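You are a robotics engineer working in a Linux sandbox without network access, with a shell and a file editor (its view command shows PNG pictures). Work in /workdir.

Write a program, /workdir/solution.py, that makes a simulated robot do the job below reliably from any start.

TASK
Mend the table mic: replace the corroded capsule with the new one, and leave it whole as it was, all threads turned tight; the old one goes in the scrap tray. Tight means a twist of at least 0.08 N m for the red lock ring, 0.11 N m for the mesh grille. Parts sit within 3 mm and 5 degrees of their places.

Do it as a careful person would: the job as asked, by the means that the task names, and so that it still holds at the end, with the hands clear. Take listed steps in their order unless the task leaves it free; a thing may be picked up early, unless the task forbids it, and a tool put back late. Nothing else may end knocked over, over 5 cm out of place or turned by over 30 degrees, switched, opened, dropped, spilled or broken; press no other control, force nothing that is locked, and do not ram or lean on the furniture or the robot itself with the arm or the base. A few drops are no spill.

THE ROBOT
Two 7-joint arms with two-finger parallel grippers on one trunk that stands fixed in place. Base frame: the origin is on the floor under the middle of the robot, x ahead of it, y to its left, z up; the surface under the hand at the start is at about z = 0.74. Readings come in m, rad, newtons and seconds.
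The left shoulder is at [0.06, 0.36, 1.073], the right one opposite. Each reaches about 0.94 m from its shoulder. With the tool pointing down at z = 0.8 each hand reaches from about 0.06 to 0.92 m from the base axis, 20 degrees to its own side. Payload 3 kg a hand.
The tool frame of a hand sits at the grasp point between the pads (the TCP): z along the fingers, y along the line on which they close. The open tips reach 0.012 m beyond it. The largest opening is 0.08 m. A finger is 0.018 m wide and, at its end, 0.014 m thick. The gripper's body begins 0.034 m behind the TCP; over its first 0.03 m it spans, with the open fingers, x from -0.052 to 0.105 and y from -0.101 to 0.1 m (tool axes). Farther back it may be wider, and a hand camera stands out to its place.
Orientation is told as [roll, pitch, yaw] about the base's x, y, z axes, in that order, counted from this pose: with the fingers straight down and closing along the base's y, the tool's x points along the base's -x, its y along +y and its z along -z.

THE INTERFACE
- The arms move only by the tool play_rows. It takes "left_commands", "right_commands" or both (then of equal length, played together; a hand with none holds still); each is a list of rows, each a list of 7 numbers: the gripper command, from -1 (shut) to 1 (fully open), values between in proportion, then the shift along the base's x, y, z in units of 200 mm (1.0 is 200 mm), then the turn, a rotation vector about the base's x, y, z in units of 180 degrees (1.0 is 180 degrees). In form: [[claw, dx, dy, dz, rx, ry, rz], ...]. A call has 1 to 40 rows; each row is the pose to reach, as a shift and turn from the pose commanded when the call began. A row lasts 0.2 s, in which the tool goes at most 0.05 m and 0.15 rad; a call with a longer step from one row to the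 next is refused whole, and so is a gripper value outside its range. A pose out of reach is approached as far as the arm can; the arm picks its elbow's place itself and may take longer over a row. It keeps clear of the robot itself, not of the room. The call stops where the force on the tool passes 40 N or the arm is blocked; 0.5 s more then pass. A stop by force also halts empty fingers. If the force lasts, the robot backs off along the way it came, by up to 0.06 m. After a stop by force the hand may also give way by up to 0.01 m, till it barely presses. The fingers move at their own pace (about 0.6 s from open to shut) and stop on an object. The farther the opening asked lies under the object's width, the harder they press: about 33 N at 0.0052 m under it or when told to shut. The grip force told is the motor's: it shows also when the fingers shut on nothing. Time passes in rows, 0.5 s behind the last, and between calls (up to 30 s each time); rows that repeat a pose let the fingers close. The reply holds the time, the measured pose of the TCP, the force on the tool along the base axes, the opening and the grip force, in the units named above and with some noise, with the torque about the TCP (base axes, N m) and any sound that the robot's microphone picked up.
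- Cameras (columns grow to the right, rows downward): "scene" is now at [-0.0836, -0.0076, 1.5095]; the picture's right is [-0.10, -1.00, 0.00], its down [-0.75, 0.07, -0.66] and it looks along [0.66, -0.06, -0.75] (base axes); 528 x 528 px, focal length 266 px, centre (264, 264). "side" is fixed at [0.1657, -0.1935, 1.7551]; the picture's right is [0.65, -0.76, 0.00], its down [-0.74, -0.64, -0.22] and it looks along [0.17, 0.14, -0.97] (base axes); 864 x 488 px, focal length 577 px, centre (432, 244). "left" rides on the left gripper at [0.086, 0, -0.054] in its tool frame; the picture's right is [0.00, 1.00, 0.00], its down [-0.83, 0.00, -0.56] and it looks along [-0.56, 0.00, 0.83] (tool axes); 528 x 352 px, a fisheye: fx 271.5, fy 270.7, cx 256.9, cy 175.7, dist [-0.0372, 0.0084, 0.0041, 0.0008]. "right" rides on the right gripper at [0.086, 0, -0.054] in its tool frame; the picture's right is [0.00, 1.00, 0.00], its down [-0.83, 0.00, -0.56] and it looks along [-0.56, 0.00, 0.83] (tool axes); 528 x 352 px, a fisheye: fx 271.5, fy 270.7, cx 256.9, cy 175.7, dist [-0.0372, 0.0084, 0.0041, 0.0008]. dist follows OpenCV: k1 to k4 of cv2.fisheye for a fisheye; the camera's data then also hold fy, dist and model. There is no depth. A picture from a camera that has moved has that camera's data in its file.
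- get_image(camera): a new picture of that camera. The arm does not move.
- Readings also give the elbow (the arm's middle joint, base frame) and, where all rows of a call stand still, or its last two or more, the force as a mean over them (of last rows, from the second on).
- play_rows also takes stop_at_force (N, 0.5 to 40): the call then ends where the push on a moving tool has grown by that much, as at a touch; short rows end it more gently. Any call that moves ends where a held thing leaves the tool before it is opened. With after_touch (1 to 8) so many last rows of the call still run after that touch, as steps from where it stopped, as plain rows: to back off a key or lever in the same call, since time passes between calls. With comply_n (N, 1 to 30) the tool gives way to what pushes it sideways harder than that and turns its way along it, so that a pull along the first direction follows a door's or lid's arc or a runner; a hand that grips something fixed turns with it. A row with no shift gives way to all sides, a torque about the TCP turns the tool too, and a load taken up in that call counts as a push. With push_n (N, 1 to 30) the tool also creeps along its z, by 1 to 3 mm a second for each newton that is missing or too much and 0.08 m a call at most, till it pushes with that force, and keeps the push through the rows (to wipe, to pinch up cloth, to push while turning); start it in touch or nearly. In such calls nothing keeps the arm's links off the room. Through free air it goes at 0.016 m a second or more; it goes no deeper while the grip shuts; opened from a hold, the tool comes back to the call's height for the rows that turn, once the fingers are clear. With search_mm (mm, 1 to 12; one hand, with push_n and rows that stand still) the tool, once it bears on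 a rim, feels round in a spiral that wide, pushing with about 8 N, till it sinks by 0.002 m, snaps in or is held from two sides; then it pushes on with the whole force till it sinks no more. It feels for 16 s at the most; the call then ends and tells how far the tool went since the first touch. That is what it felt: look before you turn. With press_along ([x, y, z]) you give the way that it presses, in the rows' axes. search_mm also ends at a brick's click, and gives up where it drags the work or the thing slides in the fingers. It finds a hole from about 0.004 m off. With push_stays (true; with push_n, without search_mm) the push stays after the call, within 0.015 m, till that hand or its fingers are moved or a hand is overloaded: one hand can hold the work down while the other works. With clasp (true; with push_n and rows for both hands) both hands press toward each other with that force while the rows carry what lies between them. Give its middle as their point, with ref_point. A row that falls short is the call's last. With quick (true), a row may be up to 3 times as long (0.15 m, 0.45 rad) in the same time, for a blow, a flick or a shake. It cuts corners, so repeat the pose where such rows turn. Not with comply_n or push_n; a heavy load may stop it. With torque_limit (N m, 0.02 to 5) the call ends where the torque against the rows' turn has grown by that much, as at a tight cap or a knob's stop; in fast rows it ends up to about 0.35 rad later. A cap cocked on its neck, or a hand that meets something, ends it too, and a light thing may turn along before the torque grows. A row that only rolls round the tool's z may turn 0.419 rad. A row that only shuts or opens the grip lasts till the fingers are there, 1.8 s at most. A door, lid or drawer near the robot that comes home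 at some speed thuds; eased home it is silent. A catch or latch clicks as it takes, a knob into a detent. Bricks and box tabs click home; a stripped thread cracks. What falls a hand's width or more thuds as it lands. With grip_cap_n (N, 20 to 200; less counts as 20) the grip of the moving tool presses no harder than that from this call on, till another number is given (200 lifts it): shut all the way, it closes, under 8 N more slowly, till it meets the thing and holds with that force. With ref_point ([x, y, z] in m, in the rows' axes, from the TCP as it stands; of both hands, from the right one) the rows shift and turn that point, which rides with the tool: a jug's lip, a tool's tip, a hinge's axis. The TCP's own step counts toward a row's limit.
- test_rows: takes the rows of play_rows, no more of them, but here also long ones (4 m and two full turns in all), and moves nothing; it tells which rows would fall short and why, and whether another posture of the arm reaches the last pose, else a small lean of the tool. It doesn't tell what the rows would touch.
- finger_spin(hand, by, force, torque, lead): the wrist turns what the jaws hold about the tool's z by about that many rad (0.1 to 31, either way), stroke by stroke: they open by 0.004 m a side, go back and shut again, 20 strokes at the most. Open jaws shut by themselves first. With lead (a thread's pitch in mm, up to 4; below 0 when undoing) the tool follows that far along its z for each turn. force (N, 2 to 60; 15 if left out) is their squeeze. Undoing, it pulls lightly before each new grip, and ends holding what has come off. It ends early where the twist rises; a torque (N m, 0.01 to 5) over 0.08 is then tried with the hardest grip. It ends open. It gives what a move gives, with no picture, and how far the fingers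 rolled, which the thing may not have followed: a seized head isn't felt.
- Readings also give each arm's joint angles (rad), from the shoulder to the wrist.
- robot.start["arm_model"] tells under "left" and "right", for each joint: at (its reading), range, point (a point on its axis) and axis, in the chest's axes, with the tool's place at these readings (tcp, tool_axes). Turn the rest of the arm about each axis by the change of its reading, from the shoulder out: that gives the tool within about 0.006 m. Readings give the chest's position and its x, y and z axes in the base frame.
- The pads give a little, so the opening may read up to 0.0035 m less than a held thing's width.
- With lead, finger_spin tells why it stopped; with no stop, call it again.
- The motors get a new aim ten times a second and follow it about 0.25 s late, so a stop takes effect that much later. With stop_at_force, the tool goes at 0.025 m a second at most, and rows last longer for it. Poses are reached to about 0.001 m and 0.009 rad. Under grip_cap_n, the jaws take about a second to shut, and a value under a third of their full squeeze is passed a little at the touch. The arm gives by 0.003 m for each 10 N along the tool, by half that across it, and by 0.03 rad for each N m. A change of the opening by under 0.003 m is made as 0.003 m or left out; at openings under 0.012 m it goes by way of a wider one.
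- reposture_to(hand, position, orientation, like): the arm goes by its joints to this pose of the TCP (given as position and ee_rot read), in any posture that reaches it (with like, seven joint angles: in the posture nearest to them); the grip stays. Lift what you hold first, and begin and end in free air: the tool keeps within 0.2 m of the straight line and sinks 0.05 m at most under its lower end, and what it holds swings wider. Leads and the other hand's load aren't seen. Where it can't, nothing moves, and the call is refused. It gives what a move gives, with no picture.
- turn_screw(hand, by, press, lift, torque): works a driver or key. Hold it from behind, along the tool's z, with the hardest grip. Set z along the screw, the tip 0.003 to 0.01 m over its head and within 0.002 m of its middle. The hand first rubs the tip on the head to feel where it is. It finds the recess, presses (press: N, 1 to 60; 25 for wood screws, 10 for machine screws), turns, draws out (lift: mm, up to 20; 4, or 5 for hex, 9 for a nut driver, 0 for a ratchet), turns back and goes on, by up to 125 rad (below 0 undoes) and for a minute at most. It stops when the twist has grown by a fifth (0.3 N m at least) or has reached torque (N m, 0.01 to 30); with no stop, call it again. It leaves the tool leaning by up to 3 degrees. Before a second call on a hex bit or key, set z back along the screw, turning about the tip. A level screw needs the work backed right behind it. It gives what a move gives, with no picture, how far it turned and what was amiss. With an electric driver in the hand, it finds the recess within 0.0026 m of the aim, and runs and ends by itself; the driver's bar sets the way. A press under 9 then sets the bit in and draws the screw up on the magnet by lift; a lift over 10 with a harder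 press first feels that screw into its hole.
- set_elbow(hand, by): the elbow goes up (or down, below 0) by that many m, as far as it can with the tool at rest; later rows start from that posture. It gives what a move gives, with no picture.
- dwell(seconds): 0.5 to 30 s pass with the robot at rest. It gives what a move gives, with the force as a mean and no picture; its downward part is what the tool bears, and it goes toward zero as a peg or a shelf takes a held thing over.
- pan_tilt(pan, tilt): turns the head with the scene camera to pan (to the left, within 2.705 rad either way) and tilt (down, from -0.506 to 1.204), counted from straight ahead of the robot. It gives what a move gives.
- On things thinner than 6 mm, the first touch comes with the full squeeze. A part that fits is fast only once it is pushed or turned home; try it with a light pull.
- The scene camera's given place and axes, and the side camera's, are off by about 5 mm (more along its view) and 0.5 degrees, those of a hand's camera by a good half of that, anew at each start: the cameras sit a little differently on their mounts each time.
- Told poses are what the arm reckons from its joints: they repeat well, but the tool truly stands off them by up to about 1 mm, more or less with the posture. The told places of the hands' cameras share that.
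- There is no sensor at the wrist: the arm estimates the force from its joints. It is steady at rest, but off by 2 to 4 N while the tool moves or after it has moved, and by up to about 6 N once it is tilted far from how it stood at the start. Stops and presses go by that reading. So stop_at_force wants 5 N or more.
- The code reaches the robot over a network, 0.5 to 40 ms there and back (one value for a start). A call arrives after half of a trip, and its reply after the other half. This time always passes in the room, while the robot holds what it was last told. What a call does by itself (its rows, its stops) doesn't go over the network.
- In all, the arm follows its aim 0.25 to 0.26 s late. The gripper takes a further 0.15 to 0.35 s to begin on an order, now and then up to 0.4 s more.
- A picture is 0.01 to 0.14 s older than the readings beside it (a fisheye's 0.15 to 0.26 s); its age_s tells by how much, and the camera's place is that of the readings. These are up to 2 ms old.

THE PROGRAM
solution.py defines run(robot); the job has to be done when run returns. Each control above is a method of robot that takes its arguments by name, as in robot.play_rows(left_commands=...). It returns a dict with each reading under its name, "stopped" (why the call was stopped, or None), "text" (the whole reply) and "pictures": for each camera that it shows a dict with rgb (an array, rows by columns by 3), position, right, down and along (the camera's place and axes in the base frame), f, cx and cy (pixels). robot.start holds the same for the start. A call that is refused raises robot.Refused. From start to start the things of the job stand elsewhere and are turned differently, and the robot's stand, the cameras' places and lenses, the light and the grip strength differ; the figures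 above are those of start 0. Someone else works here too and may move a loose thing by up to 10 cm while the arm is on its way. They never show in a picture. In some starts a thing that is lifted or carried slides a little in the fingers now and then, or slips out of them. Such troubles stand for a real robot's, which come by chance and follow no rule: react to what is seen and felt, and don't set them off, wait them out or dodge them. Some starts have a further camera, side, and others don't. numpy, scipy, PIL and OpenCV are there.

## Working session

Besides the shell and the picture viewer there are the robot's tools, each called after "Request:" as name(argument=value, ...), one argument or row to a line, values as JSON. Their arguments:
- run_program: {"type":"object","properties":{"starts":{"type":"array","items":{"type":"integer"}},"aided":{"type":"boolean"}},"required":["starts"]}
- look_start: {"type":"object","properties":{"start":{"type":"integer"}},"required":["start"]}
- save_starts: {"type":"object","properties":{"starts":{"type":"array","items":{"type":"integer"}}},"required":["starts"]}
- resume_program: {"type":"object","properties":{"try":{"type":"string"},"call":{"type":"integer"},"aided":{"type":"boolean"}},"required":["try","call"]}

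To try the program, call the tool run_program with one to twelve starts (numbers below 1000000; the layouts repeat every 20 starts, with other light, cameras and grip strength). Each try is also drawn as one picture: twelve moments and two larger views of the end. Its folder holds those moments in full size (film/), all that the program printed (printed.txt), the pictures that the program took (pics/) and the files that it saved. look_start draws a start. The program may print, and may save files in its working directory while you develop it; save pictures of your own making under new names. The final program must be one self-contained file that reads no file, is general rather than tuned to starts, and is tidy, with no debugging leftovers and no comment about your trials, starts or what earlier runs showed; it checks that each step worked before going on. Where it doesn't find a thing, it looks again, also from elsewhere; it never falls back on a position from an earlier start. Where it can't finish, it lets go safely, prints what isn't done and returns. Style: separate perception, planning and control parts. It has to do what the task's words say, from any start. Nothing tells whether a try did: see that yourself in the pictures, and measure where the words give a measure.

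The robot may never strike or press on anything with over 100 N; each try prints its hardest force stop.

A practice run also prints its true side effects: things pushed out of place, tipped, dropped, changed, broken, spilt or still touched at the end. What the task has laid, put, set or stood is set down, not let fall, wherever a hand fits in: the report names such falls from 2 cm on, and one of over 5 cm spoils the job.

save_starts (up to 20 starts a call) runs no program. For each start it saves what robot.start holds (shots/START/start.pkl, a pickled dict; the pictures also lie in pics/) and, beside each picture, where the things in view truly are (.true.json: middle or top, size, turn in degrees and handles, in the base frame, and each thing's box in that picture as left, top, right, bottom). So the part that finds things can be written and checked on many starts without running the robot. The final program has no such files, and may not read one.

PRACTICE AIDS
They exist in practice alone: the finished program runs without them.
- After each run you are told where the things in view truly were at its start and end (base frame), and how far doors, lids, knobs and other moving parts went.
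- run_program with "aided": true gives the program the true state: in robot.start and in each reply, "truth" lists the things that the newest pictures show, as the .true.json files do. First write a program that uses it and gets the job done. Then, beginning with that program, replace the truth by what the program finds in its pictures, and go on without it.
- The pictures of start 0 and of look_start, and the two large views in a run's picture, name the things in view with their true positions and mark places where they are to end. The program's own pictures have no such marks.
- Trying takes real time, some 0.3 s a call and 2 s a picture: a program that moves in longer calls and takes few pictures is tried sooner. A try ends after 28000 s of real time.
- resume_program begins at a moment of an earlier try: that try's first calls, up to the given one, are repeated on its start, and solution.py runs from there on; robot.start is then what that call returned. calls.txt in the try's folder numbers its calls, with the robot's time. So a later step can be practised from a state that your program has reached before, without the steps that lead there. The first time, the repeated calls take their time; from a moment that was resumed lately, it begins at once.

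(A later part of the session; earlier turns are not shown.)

```bash
cd /workdir && wc -l src/*.py && cat src/e_job.py
```

```text
   133 src/a_base.py
   342 src/b_shapes.py
   187 src/c_percept.py
   290 src/c_qfind.py
   285 src/c_rplan.py
    22 src/collect1.py
   207 src/d_control.py
   611 src/e_job.py
    90 src/z_dev.py
  2167 total
# ======================================================================================
# The job
# ======================================================================================

class Job:
    """Does the next step that the state of the bench calls for, until none is left."""

    TABLE_HEIGHT = 0.74
    MOST_SETBACKS, MOST_ALIKE = 30, 7
    TIGHT, HARD_STOP = 0.14, 0.22  # N m: a little more than the threads need; clearly more, in any one reading
    NUDGE = 5 * DEG  # the mic may turn along by this much when a thread comes tight

    def __init__(self, robot):
        self.robot, self.sounds = robot, []
        self.left, self.right = self.arms = [Arm(robot, side, self.sounds) for side in ("left", "right")]
        self.bench = self.planner = self.mic_at_first = None
        self.calibrated, self.fastened, self.scrapped, self.checked = [], set(), False, False
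        self.unsure, self.lost_at, self.setbacks = set(), {}, []
        self.turns_in = dict.fromkeys(THREADED, THREAD_TURNS)

    # ---- The order of things

    def run(self):
        upset = False
        while len(self.setbacks) < self.MOST_SETBACKS and max(map(self.setbacks.count, self.setbacks or [""])) < self.MOST_ALIKE:
            try:
                if upset:
                    self.clear_hands()
                while (step := self.next_step()):
                    NOTE("=====", step[0].__name__, [getattr(a, "side", a) for a in step[1:]])
                    self.unwind_arms()
                    step[0](*step[1:])
                print("The mic is mended.")
                return
            except (Setback, self.robot.Refused) as setback:
                print(f"Setback: {setback}")
                NOTE("!!!!!", setback)
                self.setbacks.append(str(setback))
                upset = True
                if isinstance(setback, Lost):
                    self.lost_at[setback.body.name] = setback.body.middle
        self.give_up()

    def next_step(self):
        bench = self.bench
        if bench is None:
            return (self.find_bench,)
        for arm in (self.right, self.left):
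            if arm not in self.calibrated:
                return self.calibrate, arm
        for name in PARTS:
            if name in self.unsure or (name not in bench.mounted and name not in bench.loose):
                return self.search, name
        if "old capsule" in bench.mounted:
            return self.take_off, bench.mounted[-1]
        if not (self.scrapped and bench.is_in_tray("old capsule")):
            return (self.scrap,)
        if bench.mounted and bench.mounted[-1] not in (*self.fastened, "foam"):
            return (self.tighten, bench.mounted[-1]) if bench.mounted[-1] in THREADED else (self.press_capsule,)
        if len(bench.mounted) < len(ASSEMBLY):
            return self.put_on, ASSEMBLY[len(bench.mounted)]
        return None if self.checked else (self.check,)

    def clear_hands(self):
        """Lets go safely, and takes the hands out of the way."""
        for arm in sorted(self.arms, key=lambda arm: arm.held is not None) if self.bench else ():
            if arm.held:
                arm.go(self.planner.from_above(arm.aim, arm.held)[0], step=0.01)
                self.set_down(arm, self.planner.free_spots(arm.held.name))
            elif not arm.is_home:
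                arm.set_opening(max(arm.opening, arm.read("width") + LEEWAY))
                if arm.reaches([backed_off(arm.aim)]):
                    arm.go(backed_off(arm.aim), step=0.015)
            self.send_home(arm)

    def give_up(self):
        for _ in range(3):
            try:
                self.clear_hands()
                break
            except (Setback, self.robot.Refused) as setback:
                print(f"Setback: {setback}")
        mounted, undone = self.bench.mounted if self.bench else ["old capsule"], []
        if not (self.bench and self.bench.is_in_tray("old capsule")):
            undone.append("the old capsule is not in the tray")
        for name in ASSEMBLY:
            if name not in mounted or "old capsule" in mounted:
                undone.append(f"the {name} has not been fitted")
            elif name in THREADED and name not in self.fastened:
                undone.append(f"the {name} is not tight")
        print("Not done: " + "; ".join(undone or ["the last check"]) + ".")

    # ---- Moving and looking

    def other(self, arm):
        return self.right if arm is self.left else self.left

    def begin(self, plans, alone=True):
        """Takes an arm to the first pose of the best plan that is within reach; returns that plan."""
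        for plan in itertools.islice(plans, 10):
            arm = plan.arm
            if alone:
                self.send_home(self.other(arm))
            for route in self.planner.routes(arm, plan.poses[0]):
                if arm.reaches(route + plan.poses[1:]):
                    arm.go(*route, rest=2)
                    if not arm.held:
                        arm.set_opening(plan.opening)
                    return plan
        raise NoWay("no pose for the next step is within reach")

    def send_home(self, arm):
        if not arm.is_home:
            self.begin([Plan(arm, [arm.home])], alone=False)

    def unwind_arms(self):
        for arm in self.arms:
            if self.bench and arm.is_wound_up:
                self.send_home(arm)
                arm.unwind()

    def view(self, arm):
        return View(arm.picture(), [arm.hand, self.other(arm).hand], arm.camera_error)

    def look(self, arm):
        """Takes a picture and notes where the mic and the loose things in it are now."""
        bench, view = self.bench, self.view(arm)
        if arm.held and PARTS[arm.held.name].squash and not is_in_hand(view, arm.pose.axes[:, 1], arm.load):
            raise arm.loss()
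        view.hands += [arm.load] if arm.held else []
        for name, body in bench.loose.items():
            if view.shows(body.middle[None], bench.bodies(but=name)).all() and view.pixel_size(body.middle) < 1.5 * MM:
                found = find_thing(view, bench, name)
                if found and apart(found.middle, body.middle) > 12 * MM:
                    self.note(found)
        return view

    def note(self, body):
        """Takes note of a loose thing that has been seen from afar only."""
        self.bench.loose[body.name] = body
        self.unsure |= {body.name} & set(PARTS)

    def look_down(self, place, distance, yaw):
        """The view of a place on the table, or None if no hand can take it."""
        arms = [self.left] if place[1] > -0.22 else [self.right]
        try:
            plans = self.planner.looks(arms, np.r_[place[:2], self.bench.board.centre[2]], distance, yaw, 20 * DEG)
            return self.look(self.begin(plans).arm)
        except NoWay:
            return None

    def inspect(self, name):
        """Looks closely at a part that was seen from afar; returns whether it is there."""
        bench = self.bench
        for yaw in (0, 1.6, -1.6):
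            place = bench.loose[name].middle
            view = self.look_down(place, 0.2, yaw)
            earlier = bench.loose.pop(name)
            body = view and find_thing(view, bench, name)
            bench.loose[name] = body or earlier
            if body and apart(body.middle, place) < 0.06:
                self.unsure.discard(name)
                return True
        self.lost_at[name] = bench.loose.pop(name).middle
        self.unsure.discard(name)
        return False

    def survey(self, arm):
        """Looks over the board for the mic, the tray and what lies about."""
        bench = self.bench
        for shift, yaw in itertools.product((0, 0.12, -0.12), (0, -arm.sign * 1.2)):
            self.begin(self.planner.looks([arm], bench.board.centre + [0, shift, 0], 0.4, yaw, 30 * DEG))
            view = self.view(arm)
            if not shift and not yaw:
                bench.board = find_board(view, bench.board.centre[2]) or bench.board
            bench.tray = find_tray(view, bench) or bench.tray
            mic = find_mic(view, bench)
            if mic is not None:
                bench.mic = mic
                for name in ["new capsule", "nest"]:
                    if name not in (*bench.mounted, *bench.loose) and (body := find_thing(view, bench, name)):
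                        self.note(body)
                if bench.tray:
                    return
        raise Setback("the mic or the tray is not to be seen")

    def find_mic(self, arm):
        """Places the mic from where the hand stands; returns the view, or None if it has moved away."""
        view = self.look(arm)
        mic = find_mic(view, self.bench)
        if mic is None:
            self.survey(arm)
            return None
        moved, self.bench.mic = apart(mic, self.bench.mic), mic
        return view if moved < 10 * MM else None

    def stand_over_mic(self, arm, yaw):
        """Places the mic from straight above; returns the view."""
        for _ in range(3):
            self.begin([Plan(arm, [Pose(self.bench.hover_place() + UP * 35 * MM, yaw)])])
            view = self.find_mic(arm)
            if view:
                return view
        raise Setback("the mic is not to be seen from above")

    def side_views(self):
        """Views of the top of the mic from several sides."""
        for yaw in (0, -2.2, -1.1):
            self.begin(self.planner.looks([self.left], self.bench.hover_place() - UP * 0.035, 0.17, yaw, -20 * DEG))
            view = self.find_mic(self.left)
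            if view:
                yield view

    def height_on_mic(self, name):
        """How far over its seat a part sits on the mic, or None."""
        rises = (height_on_mic(view, self.bench, name) for view in self.side_views())
        return next((rise for rise in rises if rise is not None), None)

    def look_on_mic(self, name):
        """A part that has fallen onto the mic, if two views agree on it, or None."""
        seen = []
        for body in filter(None, (find_on_mic(view, self.bench, name) for view in self.side_views())):
            for other in seen:
                if np.linalg.norm(body.middle - other.middle) < 7 * MM:
                    return Body(name, (body.base + other.base) / 2, body.axis + other.axis)
            seen.append(body)
        return None

    # ---- Steps that find things

    def find_bench(self):
        height = self.TABLE_HEIGHT + Bench.BOARD_THICKNESS
        board = find_board(View(self.robot.start["pictures"]["scene"]), height)
        if board is None:
            for arm in self.arms:
                arm.go(arm.home.at_height(max(arm.home.position[2], arm.aim.position[2])), arm.home)
        for pan, tilt in itertools.product((0, -0.5, 0.5), (0.9, 1.15)):
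            if board is None:
                self.robot.pan_tilt(pan=pan, tilt=tilt)
                board = find_board(View(self.robot.get_image(camera="scene")["pictures"]["scene"]), height)
        if board is None:
            raise Setback("the board is not to be seen")
        self.bench = Bench(board)
        self.planner = Planner(self.bench, self.arms)

    def calibrate(self, arm):
        """Learns from views of the mic how this arm's camera and readings are off."""
        bench, views, mics = self.bench, [], []
        self.survey(arm)
        first, last = arm.yaw_range(bench.mic, (55 + 6 * len(self.setbacks)) * DEG)[::-arm.sign]
        for share, pitch in ((0.25, 25), (0, 0), (0.5, 0), (1, 0), (1, -25)):
            yaw = first + share * (last - first)
            if pitch:
                self.begin(self.planner.looks([arm], bench.mic + UP * 0.1, 0.205, yaw, pitch * DEG))
            else:
                self.begin([Plan(arm, [Pose(bench.hover_place() + UP * 40 * MM, yaw)])])
            view = self.view(arm)
            mic = find_mic(view, bench)
            if mic is not None:
                views.append(view)
                mics.append(mic)
                bench.mic = mic
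        result = calibrate(views, mics, bench) if len(views) >= 4 else None
        if result is None:
            raise Setback(f"the {arm.side} camera's views of the mic do not agree")
        arm.camera_error, bench.mic = result
        if self.calibrated:
            error = bench.mic - self.mic_at_first
            arm.correct_position(error if np.linalg.norm(error) < 4 * MM else UP * error[2])
            bench.mic = bench.mic - arm.position_error
        self.mic_at_first, bench.board.centre[2] = bench.mic, bench.mic[2]
        self.calibrated.append(arm)

    def search(self, name):
        """Looks for a part where it was last seen, on the mic, and then on and round the board."""
        bench = self.bench
        if name in bench.loose and self.inspect(name):
            return
        last = self.lost_at.get(name, bench.mic)
        if bench.takes(name) and (body := self.look_on_mic(name)):
            if sticks(name, (body.middle - bench.seated(name).middle)[2]) or angle_between(body.axis, UP) > 6 * DEG:
                self.lift_off(body)
            else:
                bench.mounted.append(name)
            return
        places = sorted(bench.board.grid(0.2, -0.02), key=lambda place: apart(place, last))
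        for yaw, place in [(0, last), (1.6, last), (-1.6, last), *itertools.product((0, 1.6, -1.6), places)]:
            view = self.look_down(place, 0.3, yaw)
            if view and (body := find_thing(view, bench, name, enough=0.7)):
                self.note(body)
                if self.inspect(name):
                    return
        raise Setback(f"the {name} is not to be found")

    def check(self):
        """Looks once more at the tray and the mic, and takes the hands away."""
        self.begin(self.planner.looks([self.left], self.bench.tray.centre, 0.25, 0, 10 * DEG))
        self.bench.tray = find_tray(self.look(self.left), self.bench) or self.bench.tray
        rise = self.height_on_mic("grille")
        if rise is None or rise > 1.5 * MM:
            self.fastened.discard("grille")
            raise Setback("the grille does not look home")
        self.clear_hands()
        self.checked = True

    # ---- Steps that carry things

    def pick(self, name, grasps):
        """Picks up a loose part by one of grasps(body); returns the arm."""
        bench, seen_from = self.bench, None
        for _ in range(5):
            plan = self.begin(grasps(bench.loose[name]))
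            arm = plan.arm
            if seen_from and arm.aim.is_near(seen_from, 15 * MM, 15 * DEG):
                break
            seen_from, earlier = arm.aim, bench.loose[name]
            body = find_thing(self.look(arm), bench, name)
            if not (body and body.rests_like(earlier)):
                self.note(body or earlier)
                raise Setback(f"the {name} is no longer as it was")
            bench.loose[name] = body
        else:
            raise Setback(f"the {name} does not look the same twice")
        pose = plan.poses[-1]
        try:
            arm.reach_for(name, pose)
            held, width = gripped(bench.loose[name], arm.pose)
            arm.shut_on(name, width)
        except Setback:
            self.planner.missed_grasps.append(pose)
            self.unsure.add(name)
            raise
        arm.hold(held, pose.angles[1:])
        del bench.loose[name]
        self.unsure.discard(name)
        arm.go(arm.aim.shifted(UP * 15 * MM), self.planner.from_above(pose, held)[0], step=0.02)
        return arm

    def pick_to_carry(self, name, arms):
        """Picks up a loose part by any grasp; returns the arm. If it is hemmed in, moves its neighbour away."""
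        bench = self.bench
        try:
            return self.pick(name, lambda body: self.planner.grasps_to_carry(arms, body))
        except NoWay:
            place = bench.loose[name].middle
            neighbours = cheapest((apart(body.middle, place), other) for other, body in bench.loose.items()
                                  if other in PARTS and other != name and apart(body.middle, place) < 0.19)
            if not neighbours:
                raise
        arm = self.pick(neighbours[0], lambda body: self.planner.grasps_to_carry(self.arms, body))
        self.set_down(arm, self.planner.free_spots(neighbours[0], place))
        raise Setback(f"the {neighbours[0]} had to be moved out of the way")

    def set_down(self, arm, spots, suits=lambda body: True):
        bench = self.bench
        self.begin(self.planner.settings_down(arm, spots, suits))
        self.look(arm)
        pose = self.begin(self.planner.settings_down(arm, spots, suits)).poses[-1]
        arm.go(pose.shifted(UP * 18 * MM), step=0.02)
        if not arm.touch(pose.shifted(-UP * 12 * MM), step=2 * MM):
            raise Setback(f"the {arm.held.name} did not meet the ground")
        body = arm.load
        bench.loose[body.name] = body.moved(UP * (bench.ground(body.middle) - body.lowest))
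        arm.set_opening(arm.held_width + LEEWAY)
        arm.go(backed_off(arm.aim), step=0.015, rest=2)
        found = find_thing(self.view(arm), bench, body.name)
        if found and found.rests_like(bench.loose[body.name]):
            bench.loose[body.name] = found
        else:
            self.note(found or bench.loose[body.name])

    def scrap(self):
        """Sets the old capsule down in the tray; one that has fallen in is set down anew if a hand can get at it."""
        bench, name = self.bench, "old capsule"
        if bench.is_in_tray(name) and not next(self.planner.grasps_to_carry([self.left], bench.loose[name]), None):
            self.scrapped = True
            return
        self.scrapped = False
        arm = self.left if self.left.held else self.pick_to_carry(name, self.arms)
        self.set_down(arm, [(0, bench.tray.centre)] if arm is self.left else self.planner.free_spots(name))
        self.scrapped = True

    def fetch(self, name):
        """Picks up a part so that it can be mounted, or else moves it to a better place; returns the arm that has it."""
        arms = self.arms[::-1] if name == "new capsule" else self.arms
        try:
            arm = self.pick(name, lambda body: self.planner.grasps_to_mount(arms, body))
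        except NoWay:
            axis = self.bench.loose[name].axis
            arm = self.pick_to_carry(name, arms)
            self.set_down(arm, self.planner.free_spots(name),
                          lambda body: (body.stands or body.axis @ axis < 0.9) and self.planner.lies_well(arms, body))
            raise Setback(f"the {name} had to be moved for a better grip") from None
        return self.turn_over(arm) if arm.load.is_upside_down else arm

    def turn_over(self, giver):
        """Passes a part that is held upside down to the other hand; returns that arm."""
        taker, name = self.other(giver), giver.held.name
        self.begin(self.planner.offerings(giver))
        pose = self.begin(self.planner.takings(taker, giver), alone=False).poses[-1]
        taker.go(backed_off(pose, 45 * MM), step=0.02)
        taker.reach_for(name, pose)
        held, width = gripped(giver.load, taker.pose)
        taker.shut_on(name, width)
        giver.set_opening(giver.held_width + LEEWAY)
        taker.hold(held)
        giver.go(backed_off(giver.aim, 0.12), step=0.015)
        return taker

    # ---- Steps on the mic

    def grip_on_mic(self, name, yaw):
        """Shuts the left hand on the top part of the mic."""
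        arm, bench = self.left, self.bench
        if height_on_mic(self.stand_over_mic(arm, yaw), bench, name) is None:
            bench.mounted.pop()
            raise Setback(f"the {name} is not to be seen on the mic")
        pose = grip_pose(self.as_screwed(name), yaw)
        arm.set_opening(PARTS[name].width + LEEWAY)
        arm.go(backed_off(pose, 35 * MM), step=0.015)
        arm.reach_for(name, pose)
        arm.settle(pose)
        arm.shut_on(name)

    def as_screwed(self, name, more=0.0):
        """Where a part sits on the mic now, or after some more turns."""
        turns = np.clip(self.turns_in.get(name, THREAD_TURNS) + more, 0, THREAD_TURNS)
        return self.bench.seated(name, (THREAD_TURNS - turns) * THREAD_PITCH)

    def stroke_ends(self):
        return self.left.yaw_range(self.bench.mic, 20 * DEG)

    def screw(self, name, angle, rate=0.3, **options):
        """Turns the gripped part in by an angle, or out, within one stroke; returns whether it was stopped."""
        arm, (first, last) = self.left, self.stroke_ends()[::-1 if angle > 0 else 1]
        if abs(last - arm.aim.yaw) < self.NUDGE:
            arm.roll_back(grip_pose(self.as_screwed(name), first), PARTS[name].width + LEEWAY)
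            arm.shut_on(name)
        start = arm.aim.yaw
        angle = np.sign(angle) * min(abs(angle), abs(last - start))
        pose = grip_pose(self.as_screwed(name, angle / TURN), start - angle).shifted(-UP * 0.7 * MM * (angle > 0))
        try:
            return arm.twist(pose, rate, **options)
        finally:
            self.turns_in[name] += (start - arm.aim.yaw) / TURN

    def nudge(self, name, angle):
        """Turns the gripped part slowly and without pushing it aside, so that the mic stays put."""
        self.bench.mic = np.r_[self.left.pose.position[:2], self.bench.mic[2]]
        self.screw(name, angle, self.NUDGE)

    def comes_free(self, held):
        """Lifts the gripped part a little, and goes back if the mic comes along; returns whether it stayed."""
        arm, gripping = self.left, self.left.aim
        arm.go(gripping.shifted(UP * 12 * MM), step=2 * MM, rest=2)
        if mic_is_lifted(self.view(arm), self.bench, 12 * MM, held.in_base(arm.pose)):
            arm.go(gripping, step=2 * MM)
            return False
        return True

    def put_aside(self, held):
        """Takes a part that has come free away from the mic."""
        arm = self.left
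        if held.name in THREADED:
            self.turns_in[held.name] = 0.0
        arm.hold(held)
        arm.go(self.planner.from_above(arm.aim, held)[0], step=0.01)
        if held.name == "old capsule":
            self.scrap()
        else:
            self.set_down(arm, self.planner.free_spots(held.name))

    def take_off(self, name):
        screwed = name in THREADED
        self.grip_on_mic(name, self.stroke_ends()[0] if screwed else 0.0)
        for _ in range(2 if screwed else 0):
            self.nudge(name, -3 * self.NUDGE)
        for _ in range(4 if screwed else 1):
            while screwed and self.turns_in[name] > -0.12:
                if self.screw(name, -(self.turns_in[name] + 0.18) * TURN):
                    raise Setback(f"the {name} does not turn")
            held = self.as_screwed(name).in_tool(self.left.pose)
            if self.comes_free(held):
                self.fastened.discard(self.bench.mounted.pop())
                return self.put_aside(held)
            if screwed:
                self.turns_in[name] = 0.5
        raise Setback(f"the {name} does not come off")

    def lift_off(self, body):
        """Takes a part off the mic that is cocked on it or has stuck short of its seat."""
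        arm = self.left
        pose = self.begin(self.planner.liftings(arm, body)).poses[-1]
        arm.reach_for(body.name, pose)
        held, width = gripped(body, arm.pose)
        arm.shut_on(body.name, width)
        if not self.comes_free(held):
            raise Setback(f"the {body.name} does not come off")
        self.put_aside(held)

    def put_on(self, name):
        bench, part = self.bench, PARTS[name]
        arm = self.fetch(name)
        for _ in range(3):
            plan = self.begin(self.planner.mountings(arm, arm.held, arm.held_width))
            if self.find_mic(arm):
                break
        watcher, yaw = self.other(arm), plan.poses[0].yaw
        self.begin(self.planner.watchings(watcher, plan), alone=False)
        for _ in range(3):
            self.align(arm, watcher, yaw)
            if self.lower(arm, yaw):
                break
        else:
            raise Setback(f"the {name} does not go onto the mic")
        mic = find_mic(self.view(watcher), bench, [arm.load])
        if mic is None or apart(mic, bench.mic) > 6 * MM:
            raise Setback(f"the mic is not under the {name}")
        arm.set_opening(part.width + LEEWAY)
        bench.mounted.append(name)
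        arm.go(backed_off(arm.aim), step=0.01)
        bench.mic = mic
        rise = height_on_mic(self.view(watcher), bench, name)
        self.send_home(watcher)
        if rise is None:
            bench.mounted.pop()
            raise Setback(f"the {name} is not to be seen on its seat")

    def align(self, arm, watcher, yaw):
        """Brings the held part squarely over the mic, by the pictures of both hands."""
        bench = self.bench
        for _ in range(4):
            arm.settle(carrying(arm.held, bench.hover_place(), yaw))
            result = measure_mating(self.view(arm), self.view(watcher), bench, arm.pose, arm.load)
            if result is None:
                raise Setback(f"the {arm.held.name} is not to be seen in the hand")
            bench.mic, part = result
            NOTE(CHECK(bench.mic, part))
            arm.held = part.in_tool(arm.pose)
            if arm.pose.is_near(carrying(arm.held, bench.hover_place(), yaw), 2 * MM, 2 * DEG):
                return

    def lower(self, arm, yaw):
        """Feels the held part down onto its seat; returns whether it got there."""
        name = arm.held.name
        part, home = PARTS[name], carrying(arm.held, self.bench.seated(name).base, yaw)
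        entry = home.shifted(UP * (part.entry - part.seat + 2 * MM))
        arm.settle(carrying(arm.held, self.bench.hover_place(), yaw))
        if arm.touch(entry):
            return False
        for aside in np.array([(0, 0, 0), (1, 0, 0), (-1, 0, 0), (0, 1, 0), (0, -1, 0)]) * MM:
            arm.settle(entry.shifted(aside))
            met = arm.touch(home.shifted(aside - UP * 4 * MM), step=1.5 * MM)
            rise = arm.pose.position[2] - home.position[2]
            NOTE("lowered", met, rise * 1000)
            if not sticks(name, rise) and (met or rise > -3 * MM or part.squash):
                return True
            arm.go(arm.aim.at_height(entry.position[2]), step=4 * MM)
        return False

    def press_capsule(self):
        """Pushes the new capsule home with the shut fingertips."""
        arm = self.left
        self.stand_over_mic(arm, 0.0)
        capsule = self.bench.seated("new capsule")
        top = Pose(capsule.point(capsule.shape.height + Hand.TIP), 0.0)
        arm.set_opening(0)
        arm.go(top.shifted(UP * 12 * MM), step=0.01)
        self.sounds.clear()
        for force in (25, 31):
            if "snap" not in self.sounds and arm.touch(top.shifted(-UP * 5 * MM), step=2 * MM):
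                arm.feel(top.shifted(-UP * 14 * MM), force, 1 * MM)
        arm.go(top.shifted(UP * 30 * MM), step=5 * MM)
        if self.sounds[-1:] != ["snap"]:
            raise Setback("the new capsule does not click home")
        self.fastened.add("new capsule")

    def tighten(self, name):
        """Screws a part down: briskly while its thread is sure to be free, then bit by bit till it is tight."""
        arm, opening = self.left, PARTS[name].width + LEEWAY
        self.grip_on_mic(name, self.stroke_ends()[1])
        while (free := THREAD_TURNS - 0.12 - self.turns_in[name]) > 0.02:
            if self.screw(name, free * TURN, torque_limit=0.35):
                break
        readings, twists = [arm.torque()], [0.0] * 3
        while self.turns_in[name] < THREAD_TURNS + 1.2:
            self.nudge(name, self.NUDGE)
            due = abs(self.turns_in[name] - THREAD_TURNS) < 0.03
            if not due and twists[-1] < self.TIGHT and arm.torque() < np.median(readings[-5:]) + 0.1:
                readings.append(arm.torque())
                twists.append(0.0)
                continue
            twists.append(arm.release_twist(opening))
            NOTE("twist", self.turns_in[name], twists[-1])
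            if twists[-1] > self.HARD_STOP or min(twists[-3:]) > self.TIGHT:
                break
            readings.append(arm.torque())
            arm.shut_on(name)
        arm.set_opening(opening)
        arm.go(backed_off(arm.aim), step=0.015)
        turns, self.turns_in[name] = self.turns_in[name], min(self.turns_in[name], THREAD_TURNS)
        if not THREAD_TURNS - 0.3 < turns < THREAD_TURNS + 1.2:
            self.take_off(name)
            raise Setback(f"the {name} did not run home on its thread")
        print(f"The {name} is tight at {twists[-1]:.2f} N m.")
        self.turns_in[name] = THREAD_TURNS
        self.fastened.add(name)


def run(robot):
    Job(robot).run()
```

```bash
cd /workdir && cat src/a_base.py src/b_shapes.py
```

```text
"""Mend the table mic: swap its corroded capsule for the new one and close it up again."""
import contextlib
import itertools
import re
from collections import namedtuple

import cv2
import numpy as np
from scipy.spatial.transform import Rotation

# ======================================================================================
# Geometry
# ======================================================================================

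MM = 0.001
DEG = np.pi / 180
TURN = 2 * np.pi
UP = np.array([0.0, 0.0, 1.0])
FINGERS_DOWN = np.diag([-1.0, 1.0, -1.0])


class Setback(Exception):
    """A step did not work out; it may be tried again."""


class NoWay(Setback):
    """None of the plans for a step is within reach."""


class Lost(Setback):
    """A part is not where it was last known to be."""

    def __init__(self, body, message):
        super().__init__(message)
        self.body = body


def unit(v):
    return v / np.maximum(np.linalg.norm(v, axis=-1, keepdims=True), 1e-12)


def rotation(vector):
    return Rotation.from_rotvec(vector).as_matrix()


def level(heading):
    return np.array([np.cos(heading), np.sin(heading), 0.0])


def heading_of(v):
    return np.arctan2(v[1], v[0])


def angle_between(a, b):
    return np.arctan2(np.linalg.norm(np.cross(a, b)), a @ b)


def swing(a, b):
    """The shortest rotation that takes direction a to direction b."""
    return rotation(unit(np.cross(a, b)) * angle_between(a, b))


def apart(p, q):
    """Distance in the horizontal plane."""
    return np.linalg.norm((np.asarray(p) - q)[..., :2], axis=-1)


def cheapest(rated):
    """The items of (cost, item) pairs, from the cheapest on."""
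    return [item for _, item in sorted(rated, key=lambda pair: pair[0])]


class Pose:
    """A hand's pose: the TCP, an unwrapped yaw, and a lean in the yawed frame.

    The hand camera faces the way of the yaw; a positive pitch lifts the camera's side.
    """

    def __init__(self, position, yaw, pitch=0.0, roll=0.0):
        self.position = np.array(position, float)
        self.angles = np.array([yaw, pitch, roll], float)
        self.yaw = yaw
        self.axes = rotation(UP * yaw) @ rotation([roll, pitch, 0.0]) @ FINGERS_DOWN

    @staticmethod
    def of(position, axes, near_yaw):
        turned = axes @ FINGERS_DOWN
        _, _, z, w = Rotation.from_matrix(turned).as_quat()
        yaw = 2 * np.arctan2(z, w)
        yaw += TURN * np.round((near_yaw - yaw) / TURN)
        roll, pitch, _ = Rotation.from_matrix(rotation(-UP * yaw) @ turned).as_rotvec()
        return Pose(position, yaw, pitch, roll)

    def shifted(self, by):
        return Pose(self.position + by, *self.angles)

    def at_height(self, z):
        return self.shifted(UP * (z - self.position[2]))

    def yawed(self, yaw):
        return Pose(self.position, yaw, *self.angles[1:])

    def toward(self, other, share):
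        return Pose(self.position + share * (other.position - self.position),
                    *(self.angles + share * (other.angles - self.angles)))

    def is_near(self, other, distance, angle):
        return (np.linalg.norm(other.position - self.position) < distance
                and np.abs(other.angles - self.angles).max() < angle)

    def to_base(self, points):
        return self.position + points @ self.axes.T

    def to_tool(self, points):
        return (points - self.position) @ self.axes


def between(poses, step, turn):
    """Poses that lead from the first through the others, no farther apart than a step and a turn."""
    path = []
    for start, end in zip(poses, poses[1:]):
        count = int(np.ceil(max(np.linalg.norm(end.position - start.position) / step,
                                np.linalg.norm(end.angles - start.angles) / turn, 1e-6)))
        path += [start.toward(end, (i + 1) / count) for i in range(count)]
    return path


def carrying(held, base, yaw):
    """The pose in which a part, given in the tool frame, stands upright with its bottom at base."""
    roll, pitch, _ = Rotation.from_matrix(swing(FINGERS_DOWN @ held.axis, UP)).as_rotvec()
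    return Pose(base - Pose(base, yaw, pitch, roll).axes @ held.base, yaw, pitch, roll)


# ======================================================================================
# The things and the hand
# ======================================================================================

class Shape:
    """A solid of revolution.

    Its section runs from the axis out along the bottom, up, and back to the axis. Each
    corner is (radius, height, whether it shows as an edge, colour from there on), in mm.
    """

    CELL = 0.1 * MM

    def __init__(self, *corners):
        self.section = np.array([c[:2] for c in corners]) * MM
        self.creases = [c[2] for c in corners]
        self.colours = [c[3] for c in corners]
        self.radius, self.height = self.section.max(0)
        run = np.diff(self.section, axis=0)
        self.lengths = np.linalg.norm(run, axis=1)
        self.normals = unit(run[:, ::-1] * [1, -1])
        cells = np.round(self.section / self.CELL).astype(np.int32) + [0, 1]
        filled = cv2.fillPoly(np.zeros(cells.max(0)[::-1] + 2, np.uint8), [cells], 1)
        self.filled = cv2.erode(filled, np.ones((5, 5))) > 0
        circles = [a + (b - a) * share for a, b, length in zip(self.section, self.section[1:], self.lengths)
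                   for share in np.arange(0, 1, 9 * MM / length)]
        self.cloud = np.array([r * level(angle) + UP * h for r, h in circles
                               for angle in np.arange(0, TURN, TURN / max(8, min(24, int(r / MM))))])

    def holds(self, radius, height):
        row = np.clip(np.round(height / self.CELL).astype(int) + 1, 0, self.filled.shape[0] - 1)
        return self.filled[row, np.minimum(np.round(radius / self.CELL).astype(int), self.filled.shape[1] - 1)]


def capsule_shape(colour):
    return Shape((0, 0, 0, "dark"), (6.1, 0, 1, "dark"), (6.1, 9.3, 0, colour), (11.3, 9.3, 1, colour),
                 (11.3, 12.5, 1, colour), (8.3, 12.5, 0, colour), (8.3, 35, 1, None), (0, 35, 0, None))


SHAPES = {
    "mic": Shape((0, 0, 0, None), (55, 0, 1, "dark"), (55, 7.5, 0, "dark"), (19.2, 13, 0, None), (21.9, 35, 0, None),
                 (21.9, 71.7, 1, "gold"), (21.9, 76.1, 1, None), (21.9, 84.8, 1, None), (18.5, 84.8, 0, "gold"),
                 (18.5, 93.7, 1, "gold"), (11.5, 93.7, 0, "gold"), (11.5, 103.5, 1, "gold"), (7.5, 103.5, 1, None),
                 (7.5, 93, 0, None), (0, 93, 0, None)),
    "grille": Shape((0, 56, 0, None), (19, 56, 0, None), (19, 0, 0, None), (22, 0, 1, None), (22, 13, 0, None),
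                    (21.5, 13.1, 0, "grey"), (21.5, 56.3, 0, "grey"), (22.2, 57.5, 0, "grey"), (22.2, 58.4, 0, "grey"),
                    (19, 62.6, 0, "grey"), (14, 65.8, 0, "grey"), (7, 67.9, 0, "grey"), (0, 68.5, 0, None)),
    "foam": Shape((0, 21, 0, None), (9, 21, 0, None), (9, 0, 1, "gold"), (16.5, 0, 1, "gold"),
                  (16.5, 25.6, 0, "gold"), (13.1, 30.2, 0, "gold"), (0, 30.2, 0, None)),
    "ring": Shape((8.7, 10, 0, None), (12, 10, 0, None), (12, 0, 1, "red"), (16.3, 0, 1, "red"),
                  (16.3, 13.3, 1, "red"), (8.7, 13.3, 1, None), (8.7, 10, 0, None)),
    "new capsule": capsule_shape("gold"),
    "old capsule": capsule_shape("olive"),
    "nest": Shape((7, 0, 0, None), (16.5, 0, 1, "wood"), (16.5, 10, 1, "wood"), (7, 10, 1, None), (7, 0, 0, None)),
}

Part = namedtuple("Part", [
    "colour",  # what it is looked for by
    "seat",  # the height of its bottom over the mic's foot when it is home
    "play",  # how much higher it rests before it is screwed or pressed home
    "entry",  # the height of its bottom at which the close fit begins
    "free",  # the fingers stay above this height of it
    "width",  # where it is held
    "slope",  # of its axis when it lies on its side
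    "squash",  # for a soft part, how far it is squeezed; the fingers shut all the way on the others
])
PARTS = {
    "grille": Part("grey", 84.7 * MM, 3 * MM, 94 * MM, 36 * MM, 43 * MM, 0, None),
    "foam": Part("gold", 109.3 * MM, 0, 129 * MM, 8 * MM, 32.5 * MM, 0, 2.5 * MM),
    "ring": Part("red", 96 * MM, 3 * MM, 119 * MM, 2 * MM, 31.5 * MM, 0, None),
    "old capsule": Part("olive", 94.1 * MM, 1.3 * MM, 103.4 * MM, 14.5 * MM, 16.4 * MM, -7.6 * DEG, None),
    "new capsule": Part("gold", 94.1 * MM, 1.3 * MM, 103.4 * MM, 14.5 * MM, 16.4 * MM, -7.6 * DEG, None),
}
CLEAR_MATCH = {"grille": 0.17, "foam": 0.4, "ring": 0.28, "old capsule": 0.2, "new capsule": 0.16, "nest": 0.3}
THREADED, THREAD_TURNS, THREAD_PITCH = ("grille", "ring"), 3, 1 * MM
ASSEMBLY = ["new capsule", "ring", "foam", "grille"]


def sticks(name, rise):
    """Whether a part that rests so far over its seat has not slid down as far as it should."""
    return rise > PARTS[name].play + 2.5 * MM


class Body:
    """A thing in its place: the middle of its bottom and the direction of its axis."""

    def __init__(self, name, base, axis=UP):
        self.name, self.shape = name, SHAPES[name]
        self.base, self.axis = np.array(base, float), unit(np.array(axis, float))

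    @property
    def middle(self):
        return self.point(self.shape.height / 2)

    @property
    def stands(self):
        return abs(self.axis[2]) > 0.5

    @property
    def is_upside_down(self):
        return self.axis[2] < -0.5

    @property
    def lowest(self):
        radius, height = self.shape.section.T
        return self.base[2] + (height * self.axis[2] - radius * np.hypot(*self.axis[:2])).min()

    def point(self, height):
        return self.base + self.axis * height

    def rests_like(self, other):
        """Whether this is in about the same place as another and the same way up."""
        return apart(self.middle, other.middle) < 20 * MM and abs(self.axis[2] - other.axis[2]) < 0.5

    def moved(self, shift, turn=(0, 0, 0)):
        axis = rotation(turn) @ self.axis
        return Body(self.name, self.middle + shift - axis * self.shape.height / 2, axis)

    def in_tool(self, pose):
        return Body(self.name, pose.to_tool(self.base), self.axis @ pose.axes)

    def in_base(self, pose):
        return Body(self.name, pose.to_base(self.base), pose.axes @ self.axis)

    def cloud(self):
        return self.base + self.shape.cloud @ swing(UP, self.axis + 1e-9).T

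    def distance(self, points):
        """From the points to the cylinder that encloses this body."""
        radius, height = self.polar(points)
        half = self.shape.height / 2
        return np.hypot(np.maximum(radius - self.shape.radius, 0), np.maximum(np.abs(height - half) - half, 0))

    def polar(self, points):
        offset = points - self.base
        height = offset @ self.axis
        return np.sqrt(np.maximum((offset * offset).sum(-1) - height ** 2, 0)), height

    def hides(self, points, eye):
        """Which of the points lie behind this body, seen from the eye."""
        rays = unit(eye - points)
        span = np.hypot(self.shape.radius, self.shape.height / 2)
        nearest = ((self.middle - points) * rays).sum(1)
        hidden = np.linalg.norm(points + rays * nearest[:, None] - self.middle, axis=1) < span
        hidden &= nearest > -span
        steps = np.maximum(nearest[hidden] - span, 1.5 * MM)[:, None] + np.arange(0, 2 * span, 1.2 * MM)
        march = points[hidden, None] + rays[hidden, None] * steps[..., None]
        hidden[hidden] = self.shape.holds(*self.polar(march)).any(1)
        return hidden

    def _frame(self, eye):
        offset = eye - self.base
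        front = unit(offset - self.axis * (offset @ self.axis) + 1e-9 * np.array([1.0, 2.0, 3.0]))
        return front, np.cross(self.axis, front), offset @ front, offset @ self.axis

    def outline(self, eye, spacing):
        """Points and tangents on the creases and the silhouette, seen from the eye."""
        shape, (front, side, eye_out, eye_up) = self.shape, self._frame(eye)
        points, tangents = [], []

        def facing(segment, angle):
            (r, h), (nr, nh) = shape.section[segment], shape.normals[segment]
            return nr * (eye_out * np.cos(angle) - r) + nh * (eye_up - h) > 0

        for i, ((r, h), (nr, nh)) in enumerate(zip(shape.section, shape.normals)):
            if i and r:
                angle = np.linspace(0, TURN, int(max(12, TURN * r / spacing)), endpoint=False)
                before, after = facing(i - 1, angle), facing(i, angle)
                angle = angle[before | after if shape.creases[i] else before != after][:, None]
                points.append(self.point(h) + r * (np.cos(angle) * front + np.sin(angle) * side))
                tangents.append(np.cos(angle) * side - np.sin(angle) * front)
            cosine = (r - nh * (eye_up - h) / nr) / eye_out if nr > 0.1 else 2
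            count = int(shape.lengths[i] / spacing + 0.5)
            if abs(cosine) < 1 and count:
                run = shape.section[i + 1] - shape.section[i]
                along = shape.section[i] + run * (np.arange(count)[:, None] + 0.5) / count
                for sine in np.sqrt(1 - cosine ** 2) * np.array([1, -1]):
                    frame = np.array([cosine * front + sine * side, self.axis])
                    points.append(self.base + along @ frame)
                    tangents.append(np.tile(unit(run @ frame), (count, 1)))
        return np.vstack(points), np.vstack(tangents)

    def skin(self, eye, spacing):
        """Points on the coloured faces that are turned to the eye, and their colours."""
        shape, (front, side, _, _) = self.shape, self._frame(eye)
        points, colours = [], []
        for i, colour in enumerate(shape.colours[:-1]):
            count = int(shape.lengths[i] / spacing + 0.7) if colour else 0
            for share in (np.arange(count) + 0.5) / max(count, 1):
                r, h = shape.section[i] + share * (shape.section[i + 1] - shape.section[i])
                angle = np.linspace(0, TURN, int(TURN * r / spacing) + 1, endpoint=False)[:, None]
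                out = np.cos(angle) * front + np.sin(angle) * side
                ring = self.point(h) + r * out
                normal = shape.normals[i, 0] * out + shape.normals[i, 1] * self.axis
                points.append(ring[(unit(eye - ring) * normal).sum(1) > 0.3])
                colours += [colour] * len(points[-1])
        return np.vstack(points), np.array(colours)


class Hand:
    """A gripper in its place, as boxes in the tool frame."""

    CAMERA = np.array([86.0, 0.0, -54.0]) * MM
    GAZE = unit(np.array([-0.56, 0.0, 0.83]))
    TIP, HALF_FINGER, WIDEST = 12 * MM, 9 * MM, 80 * MM
    BODY = np.array([[(-52, -101, -66), (105, 101, -34)], [(-56, -56, -280), (56, 56, -66)]]) * MM
    CORNERS = np.array(list(itertools.product((0, 1), repeat=3)))

    def __init__(self, pose, opening):
        self.pose, self.opening = pose, opening

    def fingers(self):
        half = self.opening / 2 / MM
        boxes = [[(-9, half, -12), (9, half + 14, 12)], [(-9, half + 4, -36), (9, half + 26, -8)]]
        return np.array(boxes + [np.sort(np.array(box) * [1, -1, 1], axis=0) for box in boxes]) * MM

    def boxes(self):
        return np.concatenate([self.fingers(), self.BODY])

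    def corners(self):
        """The corners of each box, in the base frame."""
        boxes = self.boxes()
        return self.pose.to_base(boxes[:, :1] + self.CORNERS * (boxes[:, 1:] - boxes[:, :1]))

    def cloud(self):
        points = []
        for low, high in self.boxes():
            ticks = [np.linspace(a, b, int((b - a) / 0.025) + 2) for a, b in zip(low, high)]
            points.append(np.stack(np.meshgrid(*ticks), -1).reshape(-1, 3))
        return self.pose.to_base(np.vstack(points))

    def distances(self, points):
        """From each box to the nearest of the points."""
        local, boxes = self.pose.to_tool(points), self.boxes()
        gaps = np.maximum(np.maximum(boxes[:, :1] - local, local - boxes[:, 1:]), 0)
        return np.sqrt((gaps * gaps).sum(-1).min(-1))

    @staticmethod
    def extent(axes, direction):
        """How far the fingertips reach from the TCP in a direction."""
        return Hand.TIP * max(axes[:, 2] @ direction, 0) + Hand.HALF_FINGER * abs(axes[:, 0] @ direction)

    @staticmethod
    def looking_at(target, distance, yaw, pitch):
        """The pose in which the camera has the target in the middle of its picture."""
        return Pose(target - Pose(target, yaw, pitch).axes @ (Hand.CAMERA + Hand.GAZE * distance), yaw, pitch)

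    def hides(self, points, eye):
        """Which of the points lie behind the fingers or the palm, seen from the eye."""
        start, end = self.pose.to_tool(points), self.pose.to_tool(eye)
        run = end - start + 1e-12
        hidden = np.zeros(len(points), bool)
        palm = np.array([(-38, -104, -130), (40, 104, -33)]) * MM
        for low, high in [*self.fingers(), palm]:
            a, b = (low - 1.5 * MM - start) / run, (high + 1.5 * MM - start) / run
            enter, leave = np.minimum(a, b).max(1), np.maximum(a, b).min(1)
            hidden |= (enter < leave) & (leave > 0) & (enter < 1)
        return hidden


class Slab:
    """A level rectangle: its middle, the heading of its short sides, and its half sizes."""

    def __init__(self, centre, heading, half):
        self.centre, self.heading, self.half = np.array(centre, float), heading, np.array(half)
        self.axes = rotation(UP * heading)[:, :2]

    def local(self, points):
        return (points - self.centre) @ self.axes

    def margin(self, points):
        """How far inside the edge points are; negative outside."""
        return (self.half - np.abs(self.local(points))).min(-1)

    def grid(self, step, margin):
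        x, y = (np.linspace(-h, h, int(2 * h / step) + 1) for h in self.half - margin)
        return self.centre + np.array(list(itertools.product(x, y))) @ self.axes.T


class Bench:
    """What is known of the table top."""

    BOARD_THICKNESS = 9 * MM
    TRAY_HALF, TRAY_RIM, TRAY_FLOOR = np.array([40, 50]) * MM, 22 * MM, 4 * MM

    def __init__(self, board):
        self.board, self.tray, self.mic = board, None, None
        self.mounted = ["old capsule", "ring", "foam", "grille"]
        self.loose = {}

    def ground(self, points, doubt=0.0):
        """The height of what things at these points rest on; within the doubt, the higher one."""
        height = self.board.centre[2] - self.BOARD_THICKNESS * (self.board.margin(points) < -doubt)
        if self.tray:
            height = height + self.TRAY_FLOOR * (self.tray.margin(points) > -doubt)
        if self.mic is not None:
            height = height + np.interp(apart(points, self.mic) - doubt / 4, *SHAPES["mic"].section[3:1:-1].T, right=0)
        return height

    def before_leaflet(self, points):
        """How far points are before, over or beside the slanted leaflet that stands behind the board."""
        height, local = points[..., 2] - self.board.centre[2], self.board.local(points)
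        ahead = self.board.half[0] + 0.035 + 0.5 * height - local[..., 0]
        return np.max([0.9 * ahead, height - 0.27, np.abs(local[..., 1]) - 0.22], axis=0)

    def is_in_tray(self, name):
        return name in self.loose and self.tray.margin(self.loose[name].middle) > 8 * MM

    def takes(self, name):
        """Whether the next place on the mic is this part's."""
        if not self.mounted:
            return name.endswith("capsule")
        return [name] == ASSEMBLY[len(self.mounted):][:1]

    def seated(self, name, raised=0.0):
        return Body(name, self.mic + UP * (PARTS[name].seat + raised))

    def stack(self, mic=None):
        """The mic and what shows of the parts on it."""
        mic = self.mic if mic is None else mic
        names = ["grille"] if "grille" in self.mounted else self.mounted
        return [Body("mic", mic)] + [Body(name, mic + UP * PARTS[name].seat) for name in names]

    def top(self):
        """The height of the mic with what is on it."""
        return max(body.point(body.shape.height)[2] for body in self.stack(self.board.centre))

    def hover_place(self):
        """Where the bottom of a part waits over the mic."""
        return np.r_[self.mic[:2], self.top() + 12 * MM]

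    def tray_cloud(self):
        points = self.tray.grid(3 * MM, 0) if self.tray else np.zeros((0, 3))
        if self.tray:
            points = points[self.tray.margin(points) < 7 * MM][::2]
            points[:, 2] = self.board.centre[2] + self.TRAY_RIM
        return points

    def bodies(self, but=None):
        return ([] if self.mic is None else self.stack()) + [b for b in self.loose.values() if b.name != but]
```

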